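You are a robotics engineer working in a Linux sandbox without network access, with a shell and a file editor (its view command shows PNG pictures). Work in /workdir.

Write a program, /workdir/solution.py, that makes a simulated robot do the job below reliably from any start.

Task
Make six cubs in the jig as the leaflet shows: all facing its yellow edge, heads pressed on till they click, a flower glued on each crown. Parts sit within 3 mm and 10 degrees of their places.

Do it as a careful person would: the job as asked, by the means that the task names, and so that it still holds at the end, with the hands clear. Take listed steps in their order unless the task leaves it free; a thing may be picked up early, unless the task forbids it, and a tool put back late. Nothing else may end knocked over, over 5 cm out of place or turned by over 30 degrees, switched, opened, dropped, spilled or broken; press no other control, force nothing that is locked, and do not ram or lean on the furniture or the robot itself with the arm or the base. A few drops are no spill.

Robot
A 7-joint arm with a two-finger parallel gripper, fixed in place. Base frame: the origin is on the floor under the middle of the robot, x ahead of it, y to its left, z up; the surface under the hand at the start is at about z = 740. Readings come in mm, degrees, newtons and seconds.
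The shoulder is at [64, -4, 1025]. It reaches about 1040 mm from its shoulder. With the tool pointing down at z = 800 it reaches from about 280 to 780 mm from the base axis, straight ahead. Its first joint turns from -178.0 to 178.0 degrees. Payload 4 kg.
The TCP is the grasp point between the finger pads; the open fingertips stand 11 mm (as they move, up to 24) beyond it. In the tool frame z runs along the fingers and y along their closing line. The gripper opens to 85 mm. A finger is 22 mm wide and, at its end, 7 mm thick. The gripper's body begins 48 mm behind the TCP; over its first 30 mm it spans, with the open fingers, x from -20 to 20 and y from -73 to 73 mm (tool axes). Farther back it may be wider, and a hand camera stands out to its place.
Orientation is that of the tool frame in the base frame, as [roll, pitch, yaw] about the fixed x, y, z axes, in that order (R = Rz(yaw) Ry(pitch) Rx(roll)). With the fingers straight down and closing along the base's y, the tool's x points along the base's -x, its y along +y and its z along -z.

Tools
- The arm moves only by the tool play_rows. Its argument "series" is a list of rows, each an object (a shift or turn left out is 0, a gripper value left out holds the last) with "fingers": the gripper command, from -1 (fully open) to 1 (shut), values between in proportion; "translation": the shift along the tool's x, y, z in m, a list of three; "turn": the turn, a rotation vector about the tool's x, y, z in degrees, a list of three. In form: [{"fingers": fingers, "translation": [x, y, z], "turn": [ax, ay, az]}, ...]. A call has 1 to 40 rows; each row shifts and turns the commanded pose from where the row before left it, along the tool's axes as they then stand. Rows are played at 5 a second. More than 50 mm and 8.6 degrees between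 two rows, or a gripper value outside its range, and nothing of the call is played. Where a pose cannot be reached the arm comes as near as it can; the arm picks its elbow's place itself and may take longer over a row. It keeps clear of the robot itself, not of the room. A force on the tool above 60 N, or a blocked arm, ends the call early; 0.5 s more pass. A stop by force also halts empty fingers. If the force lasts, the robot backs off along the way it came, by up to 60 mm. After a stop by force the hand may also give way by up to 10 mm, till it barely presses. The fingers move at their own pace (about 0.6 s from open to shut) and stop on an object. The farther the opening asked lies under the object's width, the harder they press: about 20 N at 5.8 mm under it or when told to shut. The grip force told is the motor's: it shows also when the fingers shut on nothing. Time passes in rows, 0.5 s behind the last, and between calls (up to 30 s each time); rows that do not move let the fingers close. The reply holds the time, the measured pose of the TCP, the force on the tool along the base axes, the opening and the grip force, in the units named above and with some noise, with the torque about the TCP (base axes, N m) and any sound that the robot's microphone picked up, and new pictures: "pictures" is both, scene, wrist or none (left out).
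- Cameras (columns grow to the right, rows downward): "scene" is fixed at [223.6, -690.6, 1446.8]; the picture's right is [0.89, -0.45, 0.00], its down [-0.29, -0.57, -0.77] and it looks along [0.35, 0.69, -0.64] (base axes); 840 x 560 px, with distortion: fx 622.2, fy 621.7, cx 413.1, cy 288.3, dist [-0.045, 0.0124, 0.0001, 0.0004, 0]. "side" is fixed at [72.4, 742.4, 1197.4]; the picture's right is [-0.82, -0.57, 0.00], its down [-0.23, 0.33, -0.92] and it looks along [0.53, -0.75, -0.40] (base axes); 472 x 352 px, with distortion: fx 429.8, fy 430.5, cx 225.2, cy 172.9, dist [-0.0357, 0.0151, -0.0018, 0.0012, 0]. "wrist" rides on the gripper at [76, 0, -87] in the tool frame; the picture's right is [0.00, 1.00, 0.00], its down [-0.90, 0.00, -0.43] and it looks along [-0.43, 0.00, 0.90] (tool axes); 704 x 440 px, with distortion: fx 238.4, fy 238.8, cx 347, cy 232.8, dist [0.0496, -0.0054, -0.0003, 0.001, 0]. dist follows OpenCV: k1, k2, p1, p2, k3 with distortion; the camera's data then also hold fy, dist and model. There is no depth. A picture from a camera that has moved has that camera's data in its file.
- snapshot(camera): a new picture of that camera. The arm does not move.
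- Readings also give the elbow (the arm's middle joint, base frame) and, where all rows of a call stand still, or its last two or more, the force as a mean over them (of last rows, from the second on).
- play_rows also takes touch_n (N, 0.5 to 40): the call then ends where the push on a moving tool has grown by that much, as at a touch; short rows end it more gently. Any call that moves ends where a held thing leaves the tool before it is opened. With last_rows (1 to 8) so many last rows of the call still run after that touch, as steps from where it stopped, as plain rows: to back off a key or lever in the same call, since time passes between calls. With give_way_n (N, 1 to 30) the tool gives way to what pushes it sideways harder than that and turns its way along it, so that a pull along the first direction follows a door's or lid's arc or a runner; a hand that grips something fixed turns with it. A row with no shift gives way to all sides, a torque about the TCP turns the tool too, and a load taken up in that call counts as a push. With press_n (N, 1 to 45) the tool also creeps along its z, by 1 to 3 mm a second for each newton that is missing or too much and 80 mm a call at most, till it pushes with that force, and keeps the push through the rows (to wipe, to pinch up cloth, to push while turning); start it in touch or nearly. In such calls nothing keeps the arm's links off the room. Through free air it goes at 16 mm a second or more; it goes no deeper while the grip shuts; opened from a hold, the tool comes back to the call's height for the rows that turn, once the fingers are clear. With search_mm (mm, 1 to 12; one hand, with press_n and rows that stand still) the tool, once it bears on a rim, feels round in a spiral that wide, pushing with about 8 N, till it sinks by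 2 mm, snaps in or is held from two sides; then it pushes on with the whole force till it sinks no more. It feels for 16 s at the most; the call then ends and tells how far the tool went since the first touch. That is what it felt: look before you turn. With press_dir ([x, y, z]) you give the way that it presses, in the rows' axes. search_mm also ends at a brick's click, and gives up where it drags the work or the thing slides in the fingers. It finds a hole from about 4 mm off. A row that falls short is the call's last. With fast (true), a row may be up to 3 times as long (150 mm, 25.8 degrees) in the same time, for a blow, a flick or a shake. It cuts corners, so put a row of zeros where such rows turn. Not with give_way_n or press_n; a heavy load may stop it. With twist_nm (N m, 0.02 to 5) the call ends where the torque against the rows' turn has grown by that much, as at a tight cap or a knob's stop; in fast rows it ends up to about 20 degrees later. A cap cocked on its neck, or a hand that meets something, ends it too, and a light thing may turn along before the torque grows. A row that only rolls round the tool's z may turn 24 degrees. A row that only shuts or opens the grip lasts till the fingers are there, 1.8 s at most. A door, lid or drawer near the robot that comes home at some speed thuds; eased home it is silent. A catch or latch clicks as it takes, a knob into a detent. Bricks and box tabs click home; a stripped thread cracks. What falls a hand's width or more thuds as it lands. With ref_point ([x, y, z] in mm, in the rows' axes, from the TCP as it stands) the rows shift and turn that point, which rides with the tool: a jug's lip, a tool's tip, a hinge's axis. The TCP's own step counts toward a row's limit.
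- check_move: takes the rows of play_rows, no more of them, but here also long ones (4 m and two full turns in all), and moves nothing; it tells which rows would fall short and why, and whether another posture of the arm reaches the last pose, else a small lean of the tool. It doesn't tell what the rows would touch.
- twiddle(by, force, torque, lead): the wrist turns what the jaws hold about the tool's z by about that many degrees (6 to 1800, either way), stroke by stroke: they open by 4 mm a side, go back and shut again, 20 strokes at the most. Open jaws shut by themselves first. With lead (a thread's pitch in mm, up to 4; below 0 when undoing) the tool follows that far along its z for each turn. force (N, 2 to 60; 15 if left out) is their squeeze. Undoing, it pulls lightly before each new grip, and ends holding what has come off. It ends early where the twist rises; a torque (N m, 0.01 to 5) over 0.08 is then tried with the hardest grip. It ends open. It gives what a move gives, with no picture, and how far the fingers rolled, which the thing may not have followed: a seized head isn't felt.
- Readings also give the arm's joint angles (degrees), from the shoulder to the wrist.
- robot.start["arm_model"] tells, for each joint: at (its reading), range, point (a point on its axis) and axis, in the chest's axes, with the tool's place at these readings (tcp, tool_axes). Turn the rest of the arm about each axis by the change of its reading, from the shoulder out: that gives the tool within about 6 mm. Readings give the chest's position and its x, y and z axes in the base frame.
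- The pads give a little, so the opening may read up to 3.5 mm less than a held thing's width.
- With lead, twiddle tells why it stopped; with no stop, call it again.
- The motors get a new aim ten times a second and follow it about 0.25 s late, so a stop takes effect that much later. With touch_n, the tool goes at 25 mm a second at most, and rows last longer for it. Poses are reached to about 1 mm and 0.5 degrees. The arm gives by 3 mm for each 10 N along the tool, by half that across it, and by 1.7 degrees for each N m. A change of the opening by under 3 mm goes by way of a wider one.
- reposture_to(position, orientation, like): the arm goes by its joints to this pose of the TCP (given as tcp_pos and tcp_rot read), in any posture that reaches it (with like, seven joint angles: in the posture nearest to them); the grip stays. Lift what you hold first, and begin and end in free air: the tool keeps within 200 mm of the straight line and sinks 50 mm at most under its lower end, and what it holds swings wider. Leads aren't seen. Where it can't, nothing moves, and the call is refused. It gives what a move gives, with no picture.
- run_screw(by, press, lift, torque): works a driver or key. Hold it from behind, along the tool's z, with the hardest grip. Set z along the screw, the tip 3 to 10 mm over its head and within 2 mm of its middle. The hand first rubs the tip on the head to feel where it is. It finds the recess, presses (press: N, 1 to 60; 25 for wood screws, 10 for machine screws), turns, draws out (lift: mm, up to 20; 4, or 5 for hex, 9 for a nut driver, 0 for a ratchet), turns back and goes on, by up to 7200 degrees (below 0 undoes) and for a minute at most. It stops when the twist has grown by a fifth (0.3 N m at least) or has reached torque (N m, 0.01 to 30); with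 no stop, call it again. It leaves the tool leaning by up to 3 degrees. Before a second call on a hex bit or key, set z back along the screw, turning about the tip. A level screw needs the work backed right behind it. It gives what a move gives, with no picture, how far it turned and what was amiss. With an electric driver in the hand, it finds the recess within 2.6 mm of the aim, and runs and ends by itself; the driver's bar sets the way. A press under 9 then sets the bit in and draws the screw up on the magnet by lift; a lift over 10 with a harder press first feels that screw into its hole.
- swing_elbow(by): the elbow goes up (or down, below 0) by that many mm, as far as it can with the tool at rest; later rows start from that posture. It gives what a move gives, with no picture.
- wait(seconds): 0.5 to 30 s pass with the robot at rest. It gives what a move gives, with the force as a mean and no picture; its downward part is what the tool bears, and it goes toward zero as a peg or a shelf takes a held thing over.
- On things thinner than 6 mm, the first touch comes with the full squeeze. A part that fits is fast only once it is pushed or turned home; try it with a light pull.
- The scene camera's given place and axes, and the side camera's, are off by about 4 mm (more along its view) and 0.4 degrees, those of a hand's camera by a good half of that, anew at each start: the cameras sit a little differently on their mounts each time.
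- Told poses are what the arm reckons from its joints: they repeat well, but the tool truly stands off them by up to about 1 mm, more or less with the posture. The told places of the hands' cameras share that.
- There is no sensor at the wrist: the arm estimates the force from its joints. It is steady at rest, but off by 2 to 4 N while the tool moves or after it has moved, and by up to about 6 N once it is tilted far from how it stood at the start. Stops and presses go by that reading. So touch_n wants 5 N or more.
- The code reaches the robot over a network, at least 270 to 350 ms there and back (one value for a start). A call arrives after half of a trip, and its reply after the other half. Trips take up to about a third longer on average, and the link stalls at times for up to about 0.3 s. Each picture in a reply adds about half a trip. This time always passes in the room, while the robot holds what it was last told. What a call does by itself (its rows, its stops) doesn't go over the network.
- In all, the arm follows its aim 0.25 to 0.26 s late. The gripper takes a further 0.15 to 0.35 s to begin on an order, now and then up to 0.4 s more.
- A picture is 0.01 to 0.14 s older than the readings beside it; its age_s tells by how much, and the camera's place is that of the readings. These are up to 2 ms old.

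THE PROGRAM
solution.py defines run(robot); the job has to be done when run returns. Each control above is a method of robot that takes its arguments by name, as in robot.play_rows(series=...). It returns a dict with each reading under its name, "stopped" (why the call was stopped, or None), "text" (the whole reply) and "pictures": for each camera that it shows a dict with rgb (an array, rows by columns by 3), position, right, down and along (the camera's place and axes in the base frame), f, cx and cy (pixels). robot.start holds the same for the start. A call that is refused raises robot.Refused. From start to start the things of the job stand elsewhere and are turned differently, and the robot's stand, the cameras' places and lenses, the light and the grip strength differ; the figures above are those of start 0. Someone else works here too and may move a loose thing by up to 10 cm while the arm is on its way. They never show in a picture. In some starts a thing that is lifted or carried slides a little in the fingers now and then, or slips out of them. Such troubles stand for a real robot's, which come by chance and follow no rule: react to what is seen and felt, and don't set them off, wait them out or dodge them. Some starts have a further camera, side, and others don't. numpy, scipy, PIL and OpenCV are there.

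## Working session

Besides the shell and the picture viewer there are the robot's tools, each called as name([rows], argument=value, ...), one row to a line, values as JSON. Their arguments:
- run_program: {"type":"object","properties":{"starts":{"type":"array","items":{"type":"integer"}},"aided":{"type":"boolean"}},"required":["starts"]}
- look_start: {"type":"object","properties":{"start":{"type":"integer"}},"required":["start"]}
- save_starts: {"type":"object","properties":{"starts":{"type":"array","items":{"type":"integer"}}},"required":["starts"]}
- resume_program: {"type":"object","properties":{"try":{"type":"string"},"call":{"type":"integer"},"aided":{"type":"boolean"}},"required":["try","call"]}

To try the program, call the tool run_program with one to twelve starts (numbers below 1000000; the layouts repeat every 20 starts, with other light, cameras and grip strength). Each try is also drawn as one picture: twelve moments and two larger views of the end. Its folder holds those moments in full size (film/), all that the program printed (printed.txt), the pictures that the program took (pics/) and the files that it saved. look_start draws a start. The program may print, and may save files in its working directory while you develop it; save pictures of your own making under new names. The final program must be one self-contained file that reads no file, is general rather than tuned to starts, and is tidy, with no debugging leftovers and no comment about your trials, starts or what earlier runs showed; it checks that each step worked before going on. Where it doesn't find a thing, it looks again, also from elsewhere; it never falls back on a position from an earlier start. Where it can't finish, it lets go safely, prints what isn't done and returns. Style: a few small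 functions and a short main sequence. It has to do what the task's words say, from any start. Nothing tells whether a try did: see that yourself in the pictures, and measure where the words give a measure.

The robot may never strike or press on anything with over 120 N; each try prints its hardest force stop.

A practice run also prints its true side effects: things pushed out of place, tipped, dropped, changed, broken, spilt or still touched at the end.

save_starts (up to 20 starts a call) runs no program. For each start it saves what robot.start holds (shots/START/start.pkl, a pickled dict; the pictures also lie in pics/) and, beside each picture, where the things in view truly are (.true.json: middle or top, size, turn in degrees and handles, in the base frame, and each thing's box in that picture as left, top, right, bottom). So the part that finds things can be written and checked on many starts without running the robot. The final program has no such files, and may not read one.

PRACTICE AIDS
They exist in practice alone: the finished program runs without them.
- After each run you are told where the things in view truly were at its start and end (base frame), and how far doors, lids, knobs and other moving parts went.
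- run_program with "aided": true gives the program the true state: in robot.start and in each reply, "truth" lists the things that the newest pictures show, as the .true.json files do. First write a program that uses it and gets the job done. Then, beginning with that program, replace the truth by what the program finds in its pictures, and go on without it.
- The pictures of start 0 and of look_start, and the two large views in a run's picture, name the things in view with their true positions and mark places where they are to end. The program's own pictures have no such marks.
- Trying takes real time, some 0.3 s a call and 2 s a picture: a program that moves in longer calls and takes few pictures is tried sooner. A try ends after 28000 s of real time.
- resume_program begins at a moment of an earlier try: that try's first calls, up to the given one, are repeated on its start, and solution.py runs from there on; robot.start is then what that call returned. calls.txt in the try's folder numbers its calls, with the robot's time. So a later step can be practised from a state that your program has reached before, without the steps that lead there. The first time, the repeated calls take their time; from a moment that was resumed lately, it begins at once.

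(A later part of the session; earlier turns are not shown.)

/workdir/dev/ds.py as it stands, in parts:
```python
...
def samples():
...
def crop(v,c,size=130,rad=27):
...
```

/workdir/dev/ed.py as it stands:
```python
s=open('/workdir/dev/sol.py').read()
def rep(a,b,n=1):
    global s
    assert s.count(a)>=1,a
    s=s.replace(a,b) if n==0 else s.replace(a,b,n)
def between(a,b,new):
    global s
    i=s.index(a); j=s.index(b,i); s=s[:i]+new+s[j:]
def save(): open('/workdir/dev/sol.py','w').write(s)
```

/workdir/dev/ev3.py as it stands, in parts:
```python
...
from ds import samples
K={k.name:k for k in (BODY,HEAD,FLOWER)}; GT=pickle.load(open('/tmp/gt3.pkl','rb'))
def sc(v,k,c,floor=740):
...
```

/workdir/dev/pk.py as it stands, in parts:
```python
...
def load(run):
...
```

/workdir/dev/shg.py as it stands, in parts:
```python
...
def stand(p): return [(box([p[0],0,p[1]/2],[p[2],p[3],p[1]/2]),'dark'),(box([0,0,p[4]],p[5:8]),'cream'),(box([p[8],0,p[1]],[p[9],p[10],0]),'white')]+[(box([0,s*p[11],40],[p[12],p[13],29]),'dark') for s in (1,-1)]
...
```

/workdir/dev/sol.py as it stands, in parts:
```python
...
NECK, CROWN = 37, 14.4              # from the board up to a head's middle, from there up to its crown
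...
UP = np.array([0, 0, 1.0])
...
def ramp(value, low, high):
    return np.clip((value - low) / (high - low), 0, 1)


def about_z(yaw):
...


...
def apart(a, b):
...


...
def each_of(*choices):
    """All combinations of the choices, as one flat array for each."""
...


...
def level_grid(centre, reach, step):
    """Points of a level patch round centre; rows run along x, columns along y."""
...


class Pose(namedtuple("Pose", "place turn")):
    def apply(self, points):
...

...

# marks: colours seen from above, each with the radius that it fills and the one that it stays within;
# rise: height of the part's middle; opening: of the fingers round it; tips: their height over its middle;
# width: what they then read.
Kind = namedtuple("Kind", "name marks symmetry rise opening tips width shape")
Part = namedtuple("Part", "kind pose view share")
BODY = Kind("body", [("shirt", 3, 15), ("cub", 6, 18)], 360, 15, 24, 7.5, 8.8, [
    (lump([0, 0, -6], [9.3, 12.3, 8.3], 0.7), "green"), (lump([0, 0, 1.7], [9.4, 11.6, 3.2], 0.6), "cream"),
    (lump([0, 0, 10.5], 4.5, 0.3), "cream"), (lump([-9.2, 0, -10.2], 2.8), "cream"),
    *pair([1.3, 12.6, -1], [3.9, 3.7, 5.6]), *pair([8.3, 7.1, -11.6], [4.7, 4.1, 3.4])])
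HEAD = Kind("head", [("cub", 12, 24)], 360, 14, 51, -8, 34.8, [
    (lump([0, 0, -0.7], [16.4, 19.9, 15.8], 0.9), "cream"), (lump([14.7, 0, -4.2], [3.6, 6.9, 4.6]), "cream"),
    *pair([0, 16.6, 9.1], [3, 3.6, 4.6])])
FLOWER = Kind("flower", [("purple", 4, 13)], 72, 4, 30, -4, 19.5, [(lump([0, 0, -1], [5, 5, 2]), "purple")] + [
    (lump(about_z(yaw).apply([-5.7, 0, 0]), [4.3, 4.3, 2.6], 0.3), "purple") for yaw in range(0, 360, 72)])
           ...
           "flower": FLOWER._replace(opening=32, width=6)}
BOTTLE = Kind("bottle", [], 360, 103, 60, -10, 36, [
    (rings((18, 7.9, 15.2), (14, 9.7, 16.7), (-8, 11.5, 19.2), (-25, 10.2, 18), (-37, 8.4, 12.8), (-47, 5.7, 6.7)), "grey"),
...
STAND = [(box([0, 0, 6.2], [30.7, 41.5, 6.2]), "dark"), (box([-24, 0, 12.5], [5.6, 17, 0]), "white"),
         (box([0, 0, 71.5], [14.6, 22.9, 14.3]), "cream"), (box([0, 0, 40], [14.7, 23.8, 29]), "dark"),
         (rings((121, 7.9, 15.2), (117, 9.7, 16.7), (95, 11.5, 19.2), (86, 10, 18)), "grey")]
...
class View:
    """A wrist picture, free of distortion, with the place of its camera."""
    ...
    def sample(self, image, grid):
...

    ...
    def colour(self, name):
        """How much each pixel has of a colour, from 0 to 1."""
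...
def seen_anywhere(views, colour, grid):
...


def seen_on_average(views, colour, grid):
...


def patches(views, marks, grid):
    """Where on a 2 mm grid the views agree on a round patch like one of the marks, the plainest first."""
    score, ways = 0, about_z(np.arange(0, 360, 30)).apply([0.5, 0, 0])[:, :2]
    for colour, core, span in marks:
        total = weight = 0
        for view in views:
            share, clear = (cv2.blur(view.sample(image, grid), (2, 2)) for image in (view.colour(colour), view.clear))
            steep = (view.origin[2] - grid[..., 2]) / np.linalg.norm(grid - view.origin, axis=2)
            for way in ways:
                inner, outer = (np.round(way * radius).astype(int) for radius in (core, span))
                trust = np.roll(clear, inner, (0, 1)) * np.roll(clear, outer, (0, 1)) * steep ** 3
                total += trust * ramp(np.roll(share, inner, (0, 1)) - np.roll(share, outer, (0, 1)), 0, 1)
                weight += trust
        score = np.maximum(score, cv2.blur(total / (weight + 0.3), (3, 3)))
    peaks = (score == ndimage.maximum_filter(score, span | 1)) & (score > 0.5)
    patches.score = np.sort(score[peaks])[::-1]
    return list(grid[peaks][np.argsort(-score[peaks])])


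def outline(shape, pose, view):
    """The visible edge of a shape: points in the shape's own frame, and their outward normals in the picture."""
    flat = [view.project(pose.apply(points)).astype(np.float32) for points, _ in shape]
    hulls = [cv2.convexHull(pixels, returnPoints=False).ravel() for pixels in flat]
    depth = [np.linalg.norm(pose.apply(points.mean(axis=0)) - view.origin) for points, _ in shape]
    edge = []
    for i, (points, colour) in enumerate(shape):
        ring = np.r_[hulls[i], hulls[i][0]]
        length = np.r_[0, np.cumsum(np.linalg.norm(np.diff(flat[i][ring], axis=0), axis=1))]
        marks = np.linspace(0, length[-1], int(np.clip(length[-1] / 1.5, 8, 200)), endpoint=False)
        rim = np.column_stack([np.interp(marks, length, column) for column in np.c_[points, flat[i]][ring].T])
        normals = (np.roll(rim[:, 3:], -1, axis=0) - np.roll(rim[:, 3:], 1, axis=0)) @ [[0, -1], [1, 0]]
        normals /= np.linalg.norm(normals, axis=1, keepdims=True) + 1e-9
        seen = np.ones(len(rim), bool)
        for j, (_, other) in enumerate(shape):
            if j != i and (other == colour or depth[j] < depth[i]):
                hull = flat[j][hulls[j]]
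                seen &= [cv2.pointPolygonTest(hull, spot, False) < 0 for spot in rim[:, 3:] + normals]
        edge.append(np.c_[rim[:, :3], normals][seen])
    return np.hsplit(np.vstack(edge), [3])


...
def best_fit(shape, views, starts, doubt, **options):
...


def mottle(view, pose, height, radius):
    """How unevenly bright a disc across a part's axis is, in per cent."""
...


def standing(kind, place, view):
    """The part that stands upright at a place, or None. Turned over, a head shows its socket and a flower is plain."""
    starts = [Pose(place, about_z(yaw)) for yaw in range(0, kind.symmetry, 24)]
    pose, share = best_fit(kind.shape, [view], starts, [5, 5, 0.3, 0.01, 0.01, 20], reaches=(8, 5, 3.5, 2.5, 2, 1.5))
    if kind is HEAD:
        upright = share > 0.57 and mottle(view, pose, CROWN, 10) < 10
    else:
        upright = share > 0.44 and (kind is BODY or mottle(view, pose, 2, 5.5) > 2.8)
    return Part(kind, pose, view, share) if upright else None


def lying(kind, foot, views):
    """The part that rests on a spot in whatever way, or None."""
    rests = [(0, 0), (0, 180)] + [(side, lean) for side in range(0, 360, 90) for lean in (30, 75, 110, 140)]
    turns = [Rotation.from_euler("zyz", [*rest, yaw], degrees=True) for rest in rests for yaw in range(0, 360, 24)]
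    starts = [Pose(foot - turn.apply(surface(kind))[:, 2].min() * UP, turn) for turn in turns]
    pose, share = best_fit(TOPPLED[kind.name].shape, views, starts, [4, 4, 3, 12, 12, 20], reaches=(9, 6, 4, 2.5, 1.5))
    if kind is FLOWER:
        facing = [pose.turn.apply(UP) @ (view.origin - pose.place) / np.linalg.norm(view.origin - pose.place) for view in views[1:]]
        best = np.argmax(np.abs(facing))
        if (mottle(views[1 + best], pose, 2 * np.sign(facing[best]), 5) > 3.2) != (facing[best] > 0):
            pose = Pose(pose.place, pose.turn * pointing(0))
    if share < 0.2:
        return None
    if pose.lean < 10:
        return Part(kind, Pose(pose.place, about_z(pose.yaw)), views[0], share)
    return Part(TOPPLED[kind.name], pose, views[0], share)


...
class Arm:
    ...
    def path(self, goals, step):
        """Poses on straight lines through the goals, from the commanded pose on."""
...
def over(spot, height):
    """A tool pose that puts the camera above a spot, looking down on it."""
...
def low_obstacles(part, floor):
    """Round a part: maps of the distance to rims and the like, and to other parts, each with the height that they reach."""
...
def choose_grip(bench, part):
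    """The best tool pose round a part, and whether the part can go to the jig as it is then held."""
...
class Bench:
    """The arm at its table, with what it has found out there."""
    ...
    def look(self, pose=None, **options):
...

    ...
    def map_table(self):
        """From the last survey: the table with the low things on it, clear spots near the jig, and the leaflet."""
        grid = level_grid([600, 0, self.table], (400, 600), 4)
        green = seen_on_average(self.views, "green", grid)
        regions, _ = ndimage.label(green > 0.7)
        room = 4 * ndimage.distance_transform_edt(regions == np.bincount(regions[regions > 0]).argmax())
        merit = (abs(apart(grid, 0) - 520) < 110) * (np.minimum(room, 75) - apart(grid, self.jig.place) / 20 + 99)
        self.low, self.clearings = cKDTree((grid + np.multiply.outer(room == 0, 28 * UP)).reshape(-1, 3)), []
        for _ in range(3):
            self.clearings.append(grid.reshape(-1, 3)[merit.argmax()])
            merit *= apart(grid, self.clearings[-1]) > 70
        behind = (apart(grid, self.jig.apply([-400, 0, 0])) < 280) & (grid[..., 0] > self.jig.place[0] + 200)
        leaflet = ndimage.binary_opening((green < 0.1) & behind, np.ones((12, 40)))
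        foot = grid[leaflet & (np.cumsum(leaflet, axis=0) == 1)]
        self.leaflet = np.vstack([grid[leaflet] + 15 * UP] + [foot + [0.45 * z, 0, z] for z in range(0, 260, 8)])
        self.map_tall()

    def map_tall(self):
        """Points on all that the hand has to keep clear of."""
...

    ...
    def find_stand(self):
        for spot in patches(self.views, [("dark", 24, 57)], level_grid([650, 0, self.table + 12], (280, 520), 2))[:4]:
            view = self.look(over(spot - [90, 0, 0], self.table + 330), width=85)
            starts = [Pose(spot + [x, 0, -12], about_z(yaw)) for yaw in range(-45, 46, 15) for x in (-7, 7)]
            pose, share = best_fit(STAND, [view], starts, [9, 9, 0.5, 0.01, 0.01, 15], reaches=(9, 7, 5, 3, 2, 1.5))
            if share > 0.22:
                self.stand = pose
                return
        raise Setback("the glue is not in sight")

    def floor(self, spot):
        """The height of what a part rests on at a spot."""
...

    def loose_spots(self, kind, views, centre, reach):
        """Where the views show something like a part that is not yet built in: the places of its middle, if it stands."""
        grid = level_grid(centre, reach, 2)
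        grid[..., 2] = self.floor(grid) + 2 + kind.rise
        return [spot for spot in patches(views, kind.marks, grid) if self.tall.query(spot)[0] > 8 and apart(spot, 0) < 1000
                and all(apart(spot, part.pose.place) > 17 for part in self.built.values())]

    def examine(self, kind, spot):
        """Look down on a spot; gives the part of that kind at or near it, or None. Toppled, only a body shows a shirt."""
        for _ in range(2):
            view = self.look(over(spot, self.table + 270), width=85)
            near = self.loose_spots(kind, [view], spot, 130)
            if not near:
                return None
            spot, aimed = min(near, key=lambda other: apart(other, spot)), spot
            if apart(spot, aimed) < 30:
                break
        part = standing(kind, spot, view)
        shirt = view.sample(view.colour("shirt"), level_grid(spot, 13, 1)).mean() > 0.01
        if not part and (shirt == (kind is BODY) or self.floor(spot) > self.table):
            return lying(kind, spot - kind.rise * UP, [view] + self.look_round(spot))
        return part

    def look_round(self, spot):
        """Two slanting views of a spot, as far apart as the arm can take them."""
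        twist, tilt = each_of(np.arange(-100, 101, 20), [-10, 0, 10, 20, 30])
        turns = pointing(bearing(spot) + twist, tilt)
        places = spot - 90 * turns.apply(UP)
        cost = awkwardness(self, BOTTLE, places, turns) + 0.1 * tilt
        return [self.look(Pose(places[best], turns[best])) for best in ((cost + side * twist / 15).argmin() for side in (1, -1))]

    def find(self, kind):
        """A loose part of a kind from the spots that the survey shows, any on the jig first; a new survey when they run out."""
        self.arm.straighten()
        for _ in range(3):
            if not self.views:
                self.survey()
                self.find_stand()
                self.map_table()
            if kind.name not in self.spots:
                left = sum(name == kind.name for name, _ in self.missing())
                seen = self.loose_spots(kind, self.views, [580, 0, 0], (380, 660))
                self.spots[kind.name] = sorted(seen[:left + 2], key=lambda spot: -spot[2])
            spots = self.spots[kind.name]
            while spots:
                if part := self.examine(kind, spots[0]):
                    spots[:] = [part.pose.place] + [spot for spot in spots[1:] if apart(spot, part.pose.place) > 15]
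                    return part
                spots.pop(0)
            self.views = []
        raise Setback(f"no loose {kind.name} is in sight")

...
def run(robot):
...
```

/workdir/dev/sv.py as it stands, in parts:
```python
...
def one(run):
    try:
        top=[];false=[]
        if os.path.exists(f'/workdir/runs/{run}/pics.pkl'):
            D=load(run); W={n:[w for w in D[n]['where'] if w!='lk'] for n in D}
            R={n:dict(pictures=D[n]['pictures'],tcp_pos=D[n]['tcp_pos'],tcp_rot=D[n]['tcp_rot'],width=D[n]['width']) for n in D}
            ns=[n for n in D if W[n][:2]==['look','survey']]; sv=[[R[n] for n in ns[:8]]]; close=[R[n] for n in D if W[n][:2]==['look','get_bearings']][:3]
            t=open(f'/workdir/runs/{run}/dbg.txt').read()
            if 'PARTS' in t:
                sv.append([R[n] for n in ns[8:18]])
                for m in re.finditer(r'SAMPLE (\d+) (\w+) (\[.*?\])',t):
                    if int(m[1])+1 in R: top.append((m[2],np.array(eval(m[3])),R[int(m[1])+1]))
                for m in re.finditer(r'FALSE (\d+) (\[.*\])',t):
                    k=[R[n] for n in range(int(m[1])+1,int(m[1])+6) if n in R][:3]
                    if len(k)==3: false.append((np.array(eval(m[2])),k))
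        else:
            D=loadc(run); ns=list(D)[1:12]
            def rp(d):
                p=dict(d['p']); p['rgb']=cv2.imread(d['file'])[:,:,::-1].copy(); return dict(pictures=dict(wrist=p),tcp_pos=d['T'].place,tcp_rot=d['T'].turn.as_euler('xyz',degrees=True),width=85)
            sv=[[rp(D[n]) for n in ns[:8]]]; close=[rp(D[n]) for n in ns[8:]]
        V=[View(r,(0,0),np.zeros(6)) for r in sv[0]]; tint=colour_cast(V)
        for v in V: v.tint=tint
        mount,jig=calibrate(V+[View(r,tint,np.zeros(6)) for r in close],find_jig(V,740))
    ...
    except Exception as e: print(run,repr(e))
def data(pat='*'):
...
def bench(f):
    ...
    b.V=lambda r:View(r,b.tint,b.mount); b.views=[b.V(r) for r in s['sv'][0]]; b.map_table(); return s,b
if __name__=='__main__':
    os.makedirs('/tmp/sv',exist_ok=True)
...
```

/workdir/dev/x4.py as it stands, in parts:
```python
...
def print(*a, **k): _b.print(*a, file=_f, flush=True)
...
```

View /workdir/dev/a.png

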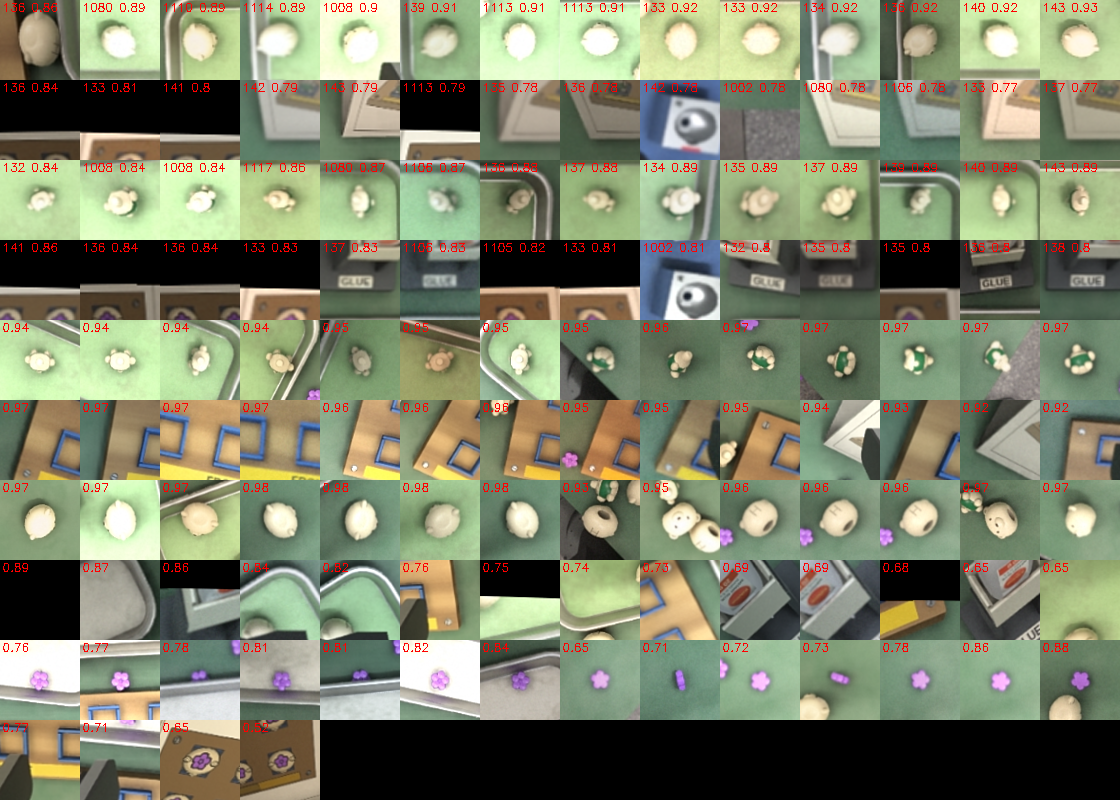

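```bash
cd /workdir/dev; python - <<'E'
from ed import *
between('def patches(','def outline(','''def patches(views, grid, colour, core, span):
    """Where on a 2 mm grid the views agree on a round patch, with an edge between two radii; the plainest first."""
    total = weight = 0
    ways, rim = about_z(np.arange(0, 360, 30)).apply([0.5, 0, 0])[:, :2], span // 2
    for view in views:
        share, clear = (cv2.blur(view.sample(image, grid), (3, 3)) for image in (view.colour(colour), view.clear))
        clear, edge, seen = np.pad(clear[rim:-rim, rim:-rim], rim), 0, 0.01
        for way in ways:
            inner, outer = (np.round(way * radius).astype(int) for radius in (core, span))
            both = np.roll(clear, inner, (0, 1)) * np.roll(clear, outer, (0, 1))
            edge += both * ramp(np.roll(share, inner, (0, 1)) - np.roll(share, outer, (0, 1)), 0, 1)
            seen += both
        steep = (view.origin[2] - grid[..., 2]) / np.linalg.norm(grid - view.origin, axis=2)
        trust = ramp(seen / len(ways), 0.6, 0.9) * steep ** 3
        total += trust * edge / seen
        weight += trust
    score = ndimage.gaussian_filter(total / (weight + 0.03), 1)
    peaks = (score == ndimage.maximum_filter(score, span | 1)) & (score > 0.5)
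    return grid[peaks][np.argsort(-score[peaks])]


''')
rep('''# marks: colours seen from above, each with the radius that it fills and the one that it stays within;
# rise:''','''# mark: its colour, the radius that this fills and the one that it stays within; sign: a colour that little else has;
# rise:''')
rep('"name marks symmetry','"name mark sign symmetry')
rep('[("shirt", 3, 15), ("cub", 6, 18)]','("cub", 6, 18), "shirt"')
rep('[("cub", 12, 24)]','("cub", 12, 24), None')
rep('[("purple", 4, 13)]','("purple", 4, 13), "purple"')
rep('"bottle", [], ','"bottle", None, None, ')
rep('patches(self.views, [("dark", 24, 57)], level_grid([650, 0, self.table + 12], (280, 520), 2))[:4]','patches(self.views, level_grid([650, 0, self.table + 12], (340, 580), 2), "dark", 24, 57)[:4]')
between('def standing(','def lying(','''def fit_upright(kind, place, view, step=24):
    starts = [Pose(place, about_z(yaw)) for yaw in range(0, kind.symmetry, step)]
    return best_fit(kind.shape, [view], starts, [5, 5, 0.3, 0.01, 0.01, 20], reaches=(8, 5, 3.5, 2.5, 2, 1.5))


def likeness(kind, place, views):
    """How much the views show of a part at a place, by its outline and its sign."""
    patch = level_grid(place, 13, 1)
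    view = max(views, key=lambda view: view.sample(view.clear, patch).min() / np.linalg.norm(view.origin - place))
    sign = bool(kind.sign) and seen_anywhere(views, kind.sign, patch).mean() > 0.02
    return fit_upright(kind, place, view, 45)[1] + 0.3 * sign


def standing(kind, place, view):
    """The part that stands upright at a place, or None. Turned over, a head shows its socket and a flower is plain."""
    pose, share = fit_upright(kind, place, view)
    if kind is HEAD:
        upright = share - mottle(view, pose, CROWN, 10) / 100 > 0.49
    else:
        upright = share > 0.44 and (kind is BODY or mottle(view, pose, 2, 5.5) > 2.8)
    return Part(kind, pose, view, share) if upright else None


''')
rep("    if share < 0.2:\n","    if share < (0.2 if kind.sign else 0.3):\n")
between('    def loose_spots(','    def look_round(','''    def loose_spots(self, kind, views, centre, reach):
        """Where the views show something like a part that is not yet built in, the likeliest first."""
        grid = level_grid(centre, reach, 2)
        grid[..., 2] = self.floor(grid) + 2 + kind.rise
        spots = [spot for spot in patches(views, grid, *kind.mark) if self.tall.query(spot)[0] > 8 and apart(spot, 0) < 1000
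                 and all(apart(spot, part.pose.place) > 17 for part in self.built.values())][:24]
        merits = np.array([likeness(kind, spot, views) for spot in spots])
        self.merits = np.sort(merits)[::-1]
        return [spots[i] for i in np.argsort(-merits) if merits[i] > 0.0]

    def examine(self, kind, spot):
        """Look down on a spot; gives the part of that kind at or near it, or None."""
        for _ in range(2):
            view = self.look(over(spot, self.table + 270), width=85)
            near = self.loose_spots(kind, [view], spot, 150)
            if not near:
                return None
            spot, aimed = min(near, key=lambda other: apart(other, spot)), spot
            if apart(spot, aimed) < 30:
                break
        return standing(kind, spot, view) or lying(kind, spot - kind.rise * UP, [view] + self.look_round(spot))

''')
rep("[580, 0, 0], (380, 660))","[580, 0, 0], (400, 680))")
save()
E
python lint.py; cat > ev4.py <<'E'
from sv import *
from ds import samples
GT=pickle.load(open('/tmp/gt3.pkl','rb')); K={k.name:k for k in (BODY,HEAD,FLOWER)}
def rec(b,k,V,c,reach,T,ALL,run,mode):
    sp=b.loose_spots(k,V,c,reach); m=b.merits; out=[]
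    def cr(x): return crop(min(V,key=lambda v:apart(v.origin,x)+999*(v.sample(v.clear,x[None,None])[0,0]<1)),x,80,45)
    for t in T:
        j=[j for j,x in enumerate(sp) if apart(x,t)<12]; out.append((mode,k.name,'true',round(float(m[j[0]]),2) if j else 0,run,cr(t)))
        if j and mode=='top':
            p=standing(k,sp[j[0]],V[0]); out.append((mode,k.name,'stand',round(float(p.share),2) if p else 0,run,cr(t)))
    for j,x in enumerate(sp):
        near=[u[0] for u in ALL if apart(x,u[1])<12]
        if k.name not in near and not (k is HEAD and 'body' in near) and mode!='toppled': out.append((mode,k.name,'false',round(float(m[j]),2),run,cr(x)))
    return out
def one(f):
    s,b=bench(f); run=s['run'][9:]; G=GT[s['L']]; out=[]
    st=patches(b.views, level_grid([650, 0, 752], (340, 580), 2), "dark", 24, 57)
    t=open(f'/workdir/runs/{s["run"]}/dbg.txt').read() if s['top'] else ''
    m=re.search(r'fit find_stand glue \[(.*?)\] yaw (\S+)',t)
    if m:
        c=np.array([float(x) for x in m[1].split()]); print(run,'stand',[round(apart(x,c)) for x in st[:4]],end='; '); b.stand=Pose(c,about_z(float(m[2]))); b.map_tall()
    for k in K.values(): out+=rec(b,k,b.views,[580,0,0],(400,680),[u[1] for u in G if u[0]==k.name],G,run,'survey')
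    for name,c,r in s['top']: out+=rec(b,K[name],[b.V(r)],c,150,[c],G,run,'top')
    return out
def two(s):
    b=Bench.__new__(Bench); b.table=740; b.jig=Pose(np.array([5000,0,0.]),about_z(0)); b.built={}; b.tall=cKDTree([[0,0,0]])
    return rec(b,K[s['kind']],[View(s['reps'][0],s['tint'],s['mount'])],s['c'],50,[s['c']],[],s['run'],'toppled')
if __name__=='__main__':
    P=Pool(2); R=sum(P.map(one,data(sys.argv[1]),1),[])+sum(P.map(two,[s for s in samples() if s['reps']]),[]); ims=[]; print()
    for name in K:
        for mode,w in (('survey','true'),('survey','false'),('top','true'),('top','stand'),('top','false'),('toppled','true')):
            X=sorted([r for r in R if r[:3]==(mode,name,w)],key=lambda r:r[3]*(-1 if w=='false' else 1)); print(name,mode,w,len(X),[r[3] for r in X[:12]])
            for r in X[:7]: im=r[5].copy(); cv2.putText(im,f'{r[4]} {r[3]}',(2,11),0,.38,(0,0,255)); ims.append(im)
            while len(ims)%7: ims.append(ims[0]*0)
    grid(ims,'a.png',14)
E
time python ev4.py '0[23][63]*'
```

```text
unused {'run'}
132 1088

body survey true 144 [0.39, 0.41, 0.42, 0.45, 0.46, 0.46, 0.48, 0.48, 0.48, 0.49, 0.49, 0.5]
body survey false 432 [0.48, 0.47, 0.46, 0.46, 0.42, 0.31, 0.3, 0.29, 0.28, 0.28, 0.28, 0.28]
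body top true 72 [0.55, 0.56, 0.56, 0.57, 0.57, 0.58, 0.58, 0.59, 0.59, 0.6, 0.6, 0.6]
body top stand 72 [0.54, 0.56, 0.56, 0.57, 0.58, 0.59, 0.59, 0.6, 0.6, 0.6, 0.6, 0.61]
body top false 377 [0.53, 0.28, 0.26, 0.26, 0.25, 0.25, 0.25, 0.24, 0.24, 0.24, 0.23, 0.23]
body toppled true 20 [0.5, 0.55, 0.55, 0.55, 0.56, 0.57, 0.57, 0.57, 0.58, 0.59, 0.6, 0.61]
head survey true 144 [0.53, 0.57, 0.57, 0.57, 0.58, 0.61, 0.62, 0.63, 0.64, 0.65, 0.65, 0.65]
head survey false 301 [0.37, 0.36, 0.35, 0.34, 0.33, 0.33, 0.32, 0.32, 0.32, 0.31, 0.31, 0.3]
head top true 50 [0.53, 0.53, 0.57, 0.61, 0.64, 0.65, 0.66, 0.67, 0.67, 0.67, 0.67, 0.69]
head top stand 50 [0.53, 0.53, 0.57, 0.62, 0.64, 0.66, 0.66, 0.67, 0.67, 0.67, 0.69, 0.69]
head top false 75 [0.29, 0.27, 0.25, 0.25, 0.25, 0.24, 0.23, 0.23, 0.23, 0.22, 0.22, 0.22]
head toppled true 16 [0.3, 0.33, 0.34, 0.36, 0.37, 0.37, 0.39, 0.4, 0.4, 0.4, 0.52, 0.55]
flower survey true 144 [0.45, 0.58, 0.62, 0.75, 0.75, 0.77, 0.77, 0.79, 0.81, 0.82, 0.83, 0.84]
flower survey false 0 []
flower top true 72 [0.46, 0.73, 0.78, 0.82, 0.83, 0.87, 0.87, 0.88, 0.9, 0.9, 0.9, 0.92]
flower top stand 72 [0, 0, 0.48, 0.52, 0.57, 0.57, 0.58, 0.59, 0.6, 0.61, 0.61, 0.62]
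flower top false 7 [0.64, 0.57, 0.57, 0.57, 0.56, 0.54, 0.52]
flower toppled true 17 [0.53, 0.58, 0.72, 0.78, 0.88, 0.91, 0.92, 0.94, 1.01, 1.02, 1.03, 1.04]
1008 stand [8]; 1021 stand [6]; 1080 stand [10]; 1106 stand [7]; 1113 stand [7]; 1114 stand [8]; 1002 stand [7]; 1009 stand [19]; 1061 stand [9]; 1105 stand [9]; 1110 stand [9]; 1117 stand [9]; 
real	4m56.306s
user	9m13.374s
sys	0m7.167s
```

View /workdir/dev/a.png

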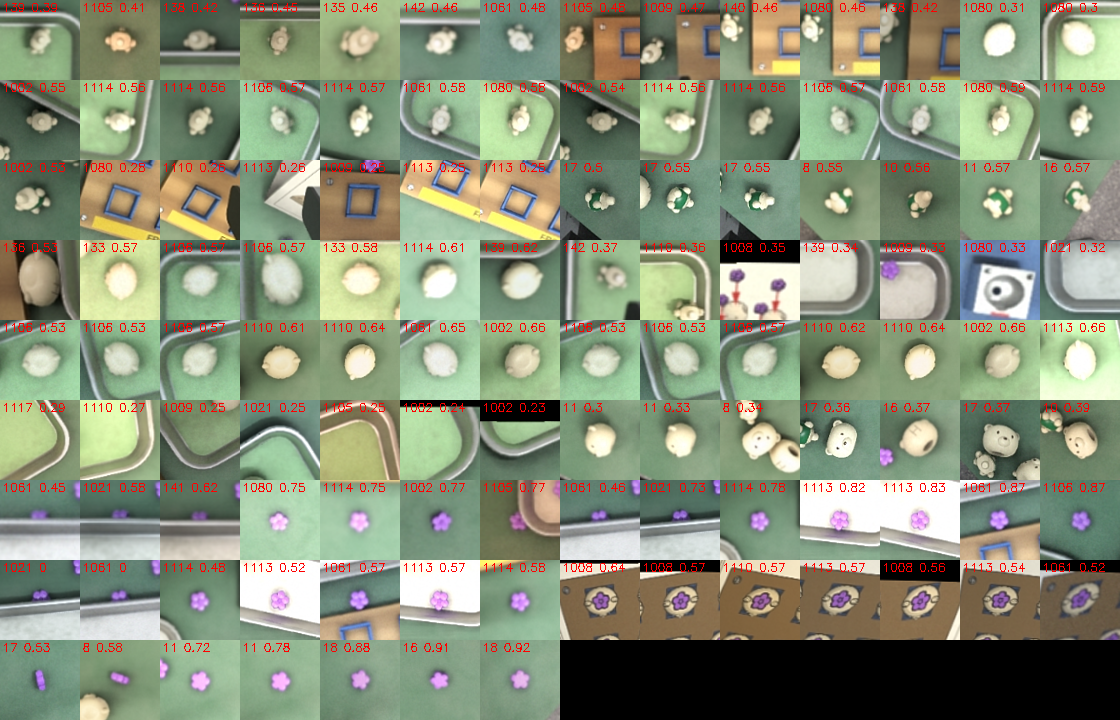

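```bash
cd /workdir/dev; python - <<'E'
from ed import *
between('def likeness(','def standing(','''def shows_sign(kind, place, views):
    return bool(kind.sign) and seen_anywhere(views, kind.sign, level_grid(place, 13, 1)).mean() > 0.02


def likeness(kind, place, views):
    """How much the views show of a part at a place, by its outline and its sign."""
    patch = level_grid(place, 13, 1)
    view = max(views, key=lambda view: view.sample(view.clear, patch).min() / np.linalg.norm(view.origin - place))
    return fit_upright(kind, place, view, 45)[1] + 0.3 * shows_sign(kind, place, views)


''')
rep("    if share < (0.2 if kind.sign else 0.3):\n","    if share + 0.1 * shows_sign(kind, pose.place, views) < 0.3:\n")
rep("grid[leaflet] + 15 * UP","grid[leaflet] + 10 * UP")
save()
E
cat > q4.py <<'E'
from sv import *
GT=pickle.load(open('/tmp/gt3.pkl','rb'))
def one(f):
    s,b=bench(f); run=s['run']; o=''
    if not os.path.exists(f'/workdir/runs/{run}/dbg.txt'): return ''
    t=open(f'/workdir/runs/{run}/dbg.txt').read(); m=re.search(r'fit find_stand glue \[(.*?)\] yaw (\S+) lean \S+ share (\S+)',t); c=np.array([float(x) for x in m[1].split()])
    D=load(run); v=b.V(next(d for d in D.values() if 'find_stand' in d['where'])); o=f'{run[9:]} {m[3]}'
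    for core,span in ((24,57),(28,50)):
        st=patches(b.views, level_grid([650, 0, 752], (340, 580), 2), "dark", core,span); o+=f' | {len(st)}'
        if len(st):
            starts = [Pose(st[0] + [x, 0, -12], about_z(yaw)) for yaw in range(-45, 46, 15) for x in (-7, 7)]
            p,sh=best_fit(STAND, [v], starts, [9, 9, 0.5, 0.01, 0.01, 15], reaches=(9, 7, 5, 3, 2, 1.5)); o+=f' {(st[0]-c)[:2].round()} e{apart(p.place,c):.0f} {sh:.2f}'
    for name,c,r in s['top']:
        if name=='flower':
            sp=[x for x in b.loose_spots(FLOWER,[b.V(r)],c,150) if all(apart(x,u[1])>12 for u in GT[s['L']])]
            if sp: o+=f' FALSE {np.array(sp)[:,:2].round().tolist()}'
    return o+'\n'
print(''.join(Pool(2).map(one,data(),1)))
E
python q4.py
```

```text
10 0.38 | 1 [ 7. -6.] e0 0.38 | 0
11 0.36 | 1 [ 8. -2.] e0 0.36 | 1 [-8.  0.] e0 0.35
16 0.34 | 1 [8. 8.] e0 0.33 | 0
17 0.39 | 1 [8. 2.] e0 0.38 | 1 [-8. -2.] e0 0.38
18 0.35 | 1 [9. 1.] e0 0.34 | 1 [-7.  1.] e0 0.35
8 0.37 | 1 [8. 0.] e0 0.37 | 1 [-8.  0.] e0 0.37
0 0.40 | 1 [9. 5.] e0 0.41 | 1 [-5.  1.] e0 0.40
1 0.33 | 1 [ 8. -3.] e0 0.33 | 1 [-8.  1.] e0 0.32
19 0.33 | 1 [ 7. -5.] e0 0.33 | 1 [-7. -3.] e0 0.33
2 0.39 | 1 [8. 1.] e0 0.39 | 0
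3 0.39 | 1 [7. 2.] e0 0.39 | 0
4 0.37 | 1 [7. 0.] e0 0.37 | 1 [-7.  0.] e0 0.37
5 0.39 | 1 [  4. -16.] e10 0.14 | 1 [-2. -2.] e0 0.39
6 0.33 | 1 [8. 2.] e0 0.32 | 1 [-8.  0.] e0 0.32
8 0.37 | 1 [8. 0.] e0 0.37 | 1 [-8.  0.] e0 0.37
9 0.42 | 1 [ 8. -1.] e0 0.42 | 1 [-6.  1.] e0 0.42
1002 0.41 | 1 [ 7. -0.] e0 0.41 | 0
1008 0.46 | 1 [8. 1.] e0 0.47 | 1 [-8.  1.] e0 0.47 FALSE [[894.0, -109.0], [894.0, -157.0], [894.0, -205.0]]
1009 0.39 | 1 [ 6. 18.] e11 0.14 | 1 [-6.  2.] e0 0.39
1021 0.41 | 1 [ 6. -0.] e0 0.40 | 1 [-8.  2.] e0 0.40
1061 0.35 | 1 [ 7. -6.] e0 0.35 | 0 FALSE [[891.0, -243.0]]
1080 0.41 | 1 [9. 6.] e0 0.41 | 1 [-5.  2.] e0 0.41
1105 0.38 | 1 [ 6. -6.] e0 0.38 | 0
1106 0.28 | 1 [7. 2.] e0 0.28 | 1 [-9. -0.] e0 0.28
1110 0.46 | 1 [9. 1.] e0 0.46 | 1 [-5. -3.] e0 0.45 FALSE [[893.0, 14.0]]
1113 0.43 | 1 [ 7. -2.] e0 0.43 | 1 [-5. -4.] e0 0.43 FALSE [[891.0, -21.0], [891.0, 27.0]]
1114 0.35 | 1 [ 5. -7.] e0 0.35 | 0
1117 0.39 | 1 [8. 4.] e0 0.39 | 1 [-8. -0.] e0 0.39
```

```bash
cd /workdir/dev; cat > q5.py <<'E'
from sv import *
ims=[]
for f,P in (('1008',[[894,-109],[894,-157]]),('1061',[[891,-243]]),('1113',[[891,-21],[891,27]])):
    s,b=bench(data('*'+f)[0]); g=level_grid([850,P[0][1],740],(150,200),1)
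    im=sum(v.sample(v.rgb*v.clear[...,None],g) for v in b.views)/(sum(v.sample(v.clear,g) for v in b.views)[...,None]+.01); im=im[:,:,::-1].astype(np.uint8).copy()
    for p in b.leaflet:
        if p[2]<752: cv2.circle(im,(int(p[1]-g[0,0,1]),int(p[0]-g[0,0,0])),0,(0,0,255))
    for p in P: cv2.circle(im,(int(p[1]-g[0,0,1]),int(p[0]-g[0,0,0])),4,(255,0,0)); print(b.tall.query([*p,746])[0],b.leaflet[:,0].min())
    ims.append(im)
grid(ims,'a.png',3)
def one(f):
    s,b=bench(f); run=s['run']
    if not os.path.exists(f'/workdir/runs/{run}/dbg.txt'): return ''
    t=open(f'/workdir/runs/{run}/dbg.txt').read(); m=re.search(r'fit find_stand glue \[(.*?)\] yaw (\S+) lean \S+ share (\S+)',t); c=np.array([float(x) for x in m[1].split()]); o=run[9:]
    g=level_grid([650, 0, 752], (280, 520), 2); dark=seen_on_average(b.views,'dark',g)
    score=ndimage.gaussian_filter(dark,10)-1.5*ndimage.gaussian_filter(dark,25)
    pk=(score==ndimage.maximum_filter(score,57))&(score>0.03); o+=f' {[((x-c)[:2].round().astype(int).tolist(),round(float(q),2)) for q,x in sorted(zip(score[pk],g[pk]),key=lambda a:-a[0])[:2]]}'
    return o+'\n'
print(''.join(Pool(2).map(one,data(),1)))
E
python q5.py
```

```text
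10.816653826391969 828.0
10.816653826391969 828.0
11.74734012447073 828.0
17.4928556845359 824.0
17.4928556845359 824.0
10 [([-1, -12], 0.25), ([-221, -450], 0.04)]
11 [([-2, 16], 0.27), ([180, 816], 0.07)]
16 [([-2, 6], 0.26), ([162, 68], 0.04)]
17 [([-2, -8], 0.26), ([-122, -136], 0.04)]
18 [([1, 3], 0.27), ([161, 421], 0.09)]
8 [([-2, 10], 0.27)]
0 [([-3, -9], 0.31), ([115, 273], 0.06)]
1 [([-6, 19], 0.26), ([172, 863], 0.08)]
19 [([1, -3], 0.26), ([169, 101], 0.07)]
2 [([-2, 15], 0.28), ([6, 331], 0.04)]
3 [([-1, -4], 0.27), ([131, 132], 0.05)]
4 [([-1, 12], 0.27), ([163, 796], 0.06)]
5 [([-4, -12], 0.27), ([174, 46], 0.07)]
6 [([0, -8], 0.26), ([170, 82], 0.04)]
8 [([-2, 10], 0.27)]
9 [([-6, 17], 0.27), ([174, 867], 0.05)]
1002 [([-1, 8], 0.27), ([175, 448], 0.12)]
1008 [([-2, 7], 0.28), ([162, 389], 0.03)]
1009 [([-6, 20], 0.26), ([-2, 338], 0.04)]
1021 [([-6, 20], 0.27), ([170, 420], 0.05)]
1061 [([-7, 20], 0.26), ([171, 860], 0.04)]
1080 [([-1, -6], 0.31), ([117, 488], 0.11)]
1105 [([-4, -12], 0.27), ([174, 46], 0.07)]
1106 [([-1, -6], 0.26), ([169, 80], 0.05)]
1110 [([1, -5], 0.27), ([-41, -425], 0.06)]
1113 [([1, 4], 0.27), ([175, 44], 0.06)]
1114 [([1, 17], 0.24), ([117, 439], 0.09)]
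1117 [([0, -4], 0.26), ([-72, 576], 0.03)]
```

View /workdir/dev/a.png

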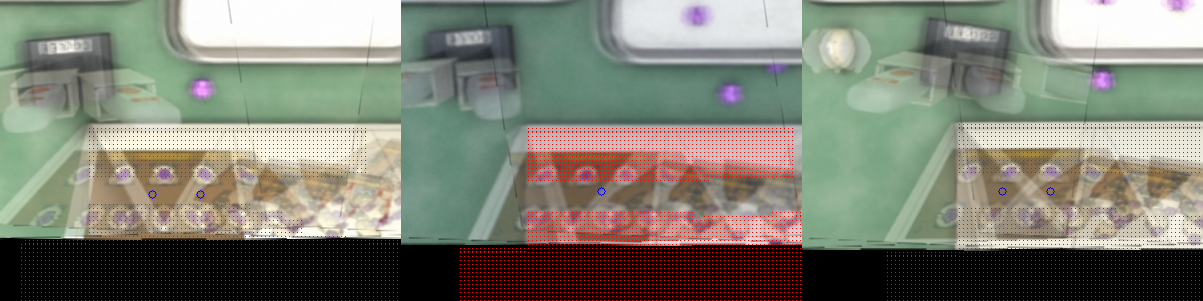

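```bash
cd /workdir/dev; python - <<'E'
from ed import *
rep('''    score = ndimage.gaussian_filter(total / (weight + 0.03), 1)
    peaks = (score == ndimage.maximum_filter(score, span | 1)) & (score > 0.5)
    return grid[peaks][np.argsort(-score[peaks])]
''','''    return peaks(grid, ndimage.gaussian_filter(total / (weight + 0.03), 1), 0.5, span)
''')
rep('def patches(','''def peaks(grid, score, least, span):
    """The points of a grid at which a score is highest within a span of cells, the best first."""
    top = (score == ndimage.maximum_filter(score, span | 1)) & (score > least)
    return grid[top][np.argsort(-score[top])]


def patches(''')
between("        for spot in patches(self.views, level_grid([650","            pose, share = best_fit(STAND",'''        grid = level_grid([650, 0, self.table + 12], (280, 520), 4)
        dark = seen_on_average(self.views, "dark", grid)
        for spot in peaks(grid, ndimage.gaussian_filter(dark, 5) - 1.5 * ndimage.gaussian_filter(dark, 12), 0.1, 28)[:4]:
            view = self.look(over(spot - [90, 0, 0], self.table + 330), width=85)
            starts = [Pose(spot + [x, y, -12], about_z(yaw)) for x, y, yaw in zip(*each_of([-6, 6], [-15, 0, 15], range(-45, 46, 15)))]
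''')
rep("""        leaflet = ndimage.binary_opening((green < 0.1) & behind, np.ones((12, 40)))
        foot = grid[leaflet & (np.cumsum(leaflet, axis=0) == 1)]
        self.leaflet = np.vstack([grid[leaflet] + 10 * UP] + [foot + [0.45 * z, 0, z] for z in range(0, 260, 8)])
""","""        leaflet = ndimage.binary_opening((green < 0.1) & behind, np.ones((12, 40)))
        depth = np.cumsum(leaflet, axis=0)
        foot = grid[leaflet & (depth == 1)]
        self.leaflet = np.vstack([grid[depth > 0] + 10 * UP] + [foot + [0.45 * z, 0, z] for z in range(0, 260, 8)])
""")
rep("        self.merits = np.sort(merits)[::-1]\n","")
rep("if merits[i] > 0.0]","if merits[i] > 0.26]")
save()
E
python lint.py; cat > q4.py <<'E'
from sv import *
import sol
GT=pickle.load(open('/tmp/gt3.pkl','rb'))
def one(f):
    s,b=bench(f); run=s['run']; o=''
    if not os.path.exists(f'/workdir/runs/{run}/dbg.txt'): return ''
    t=open(f'/workdir/runs/{run}/dbg.txt').read(); m=re.search(r'fit find_stand glue \[(.*?)\] yaw (\S+) lean \S+ share (\S+)',t); c=np.array([float(x) for x in m[1].split()])
    D=load(run); v=b.V(next(d for d in D.values() if 'find_stand' in d['where'])); o=f'{run[9:]} '
    b.look=lambda *a,**k: v
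    b.find_stand(); o+=f'e{apart(b.stand.place,c):.0f}/{b.stand.yaw-float(m[2]):.0f} foot {b.leaflet[:,0].min()-b.jig.place[0]:.0f}'
    b.map_tall()
    o+=f" near {min(b.tall.query(u[1]+[0,0,2])[0] for u in GT[s['L']]):.0f}"
    for name,c,r in s['top']:
        if name=='flower':
            sp=[x for x in b.loose_spots(FLOWER,[b.V(r)],c,150) if all(apart(x,u[1])>12 for u in GT[s['L']])]
            if sp: o+=f' FALSE {np.array(sp)[:,:2].round().tolist()}'
    return o+' | '
print(''.join(Pool(2).map(one,data(),1)))
E
python q4.py
```

```text
unused {'run'}
135 1097
10 e0/-0 foot 254 near 45 | 11 e0/-0 foot 254 near 41 | 16 e0/-0 foot 248 near 43 | 17 e0/0 foot 253 near 40 | 18 e0/0 foot 253 near 82 | 8 e0/0 foot 252 near 40 | 0 e0/-0 foot 251 near 37 | 1 e0/0 foot 250 near 33 | 19 e0/-0 foot 253 near 44 | 2 e0/0 foot 254 near 45 | 3 e0/0 foot 230 near 69 | 4 e0/-0 foot 251 near 89 | 5 e0/-0 foot 254 near 83 | 6 e0/0 foot 246 near 39 | 8 e0/-0 foot 252 near 40 | 9 e0/0 foot 254 near 37 | 1002 e0/-0 foot 250 near 41 | 1008 e0/0 foot 254 near 40 | 1009 e0/-0 foot 254 near 37 | 1021 e0/-0 foot 253 near 37 | 1061 e0/0 foot 253 near 37 | 1080 e0/0 foot 248 near 33 | 1105 e0/-0 foot 250 near 83 | 1106 e0/0 foot 245 near 39 | 1110 e0/-0 foot 251 near 41 | 1113 e0/0 foot 250 near 45 | 1114 e0/-0 foot 250 near 59 | 1117 e0/0 foot 253 near 39 | 
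```

```bash
cd /workdir/dev; cat > q6.py <<'E'
from sv import *
import sol, sol_v6
K={k.name:k for k in (BODY,HEAD,FLOWER)}
def one(f):
    s,b=bench(f); out=[]; t=open(f'/workdir/runs/{s["run"]}/dbg.txt').read(); m=re.search(r'fit find_stand glue \[(.*?)\] yaw (\S+)',t)
    b.stand=Pose(np.array([float(x) for x in m[1].split()]),about_z(float(m[2]))); b.map_tall()
    for name,c,r in s['top']:
        v=b.V(r); k=K[name]; p=standing(k,np.r_[c[:2],742+k.rise],v)
        if not p: continue
        p6=p._replace(view=sol_v6.View(r,b.tint,b.mount)); res=[]; g=level_grid([*c[:2],750],80,1); ims=[]
        for q in (p6,p):
            h,d=choose_grip(b,q); res.append((round(h.yaw),round(180-h.lean),bool(d)))
            im=v.sample(v.rgb,g)[:,:,::-1].astype(np.uint8).copy()
            for (dd,_),col in zip(low_obstacles(q,740),((0,0,255),(255,0,0))): cv2.drawContours(im,cv2.findContours((dd<0).astype(np.uint8),cv2.RETR_LIST,cv2.CHAIN_APPROX_NONE)[0],-1,col,1)
            cv2.putText(im,f'{s["run"][9:]} {res[-1]}',(2,11),0,.38,(0,0,0)); ims.append(im)
        out.append((name,res,ims))
    return out
R=sum(Pool(2).map(one,data('033*'),1),[]); ims=[]
print(len(R),'direct old/new',sum(r[1][0][2] for r in R),sum(r[1][1][2] for r in R),'changed',sum(r[1][0]!=r[1][1] for r in R))
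X=[r for r in R if r[1][0][2]!=r[1][1][2] or not r[1][1][2]]+[r for r in R if r[1][0]!=r[1][1] and r[1][1][2]]
grid(sum([r[2] for r in X[:20]],[]),'a.png',8)
E
time python q6.py
```

```text
193 direct old/new 94 94 changed 11
real	2m7.023s
user	3m46.285s
sys	0m13.062s
```

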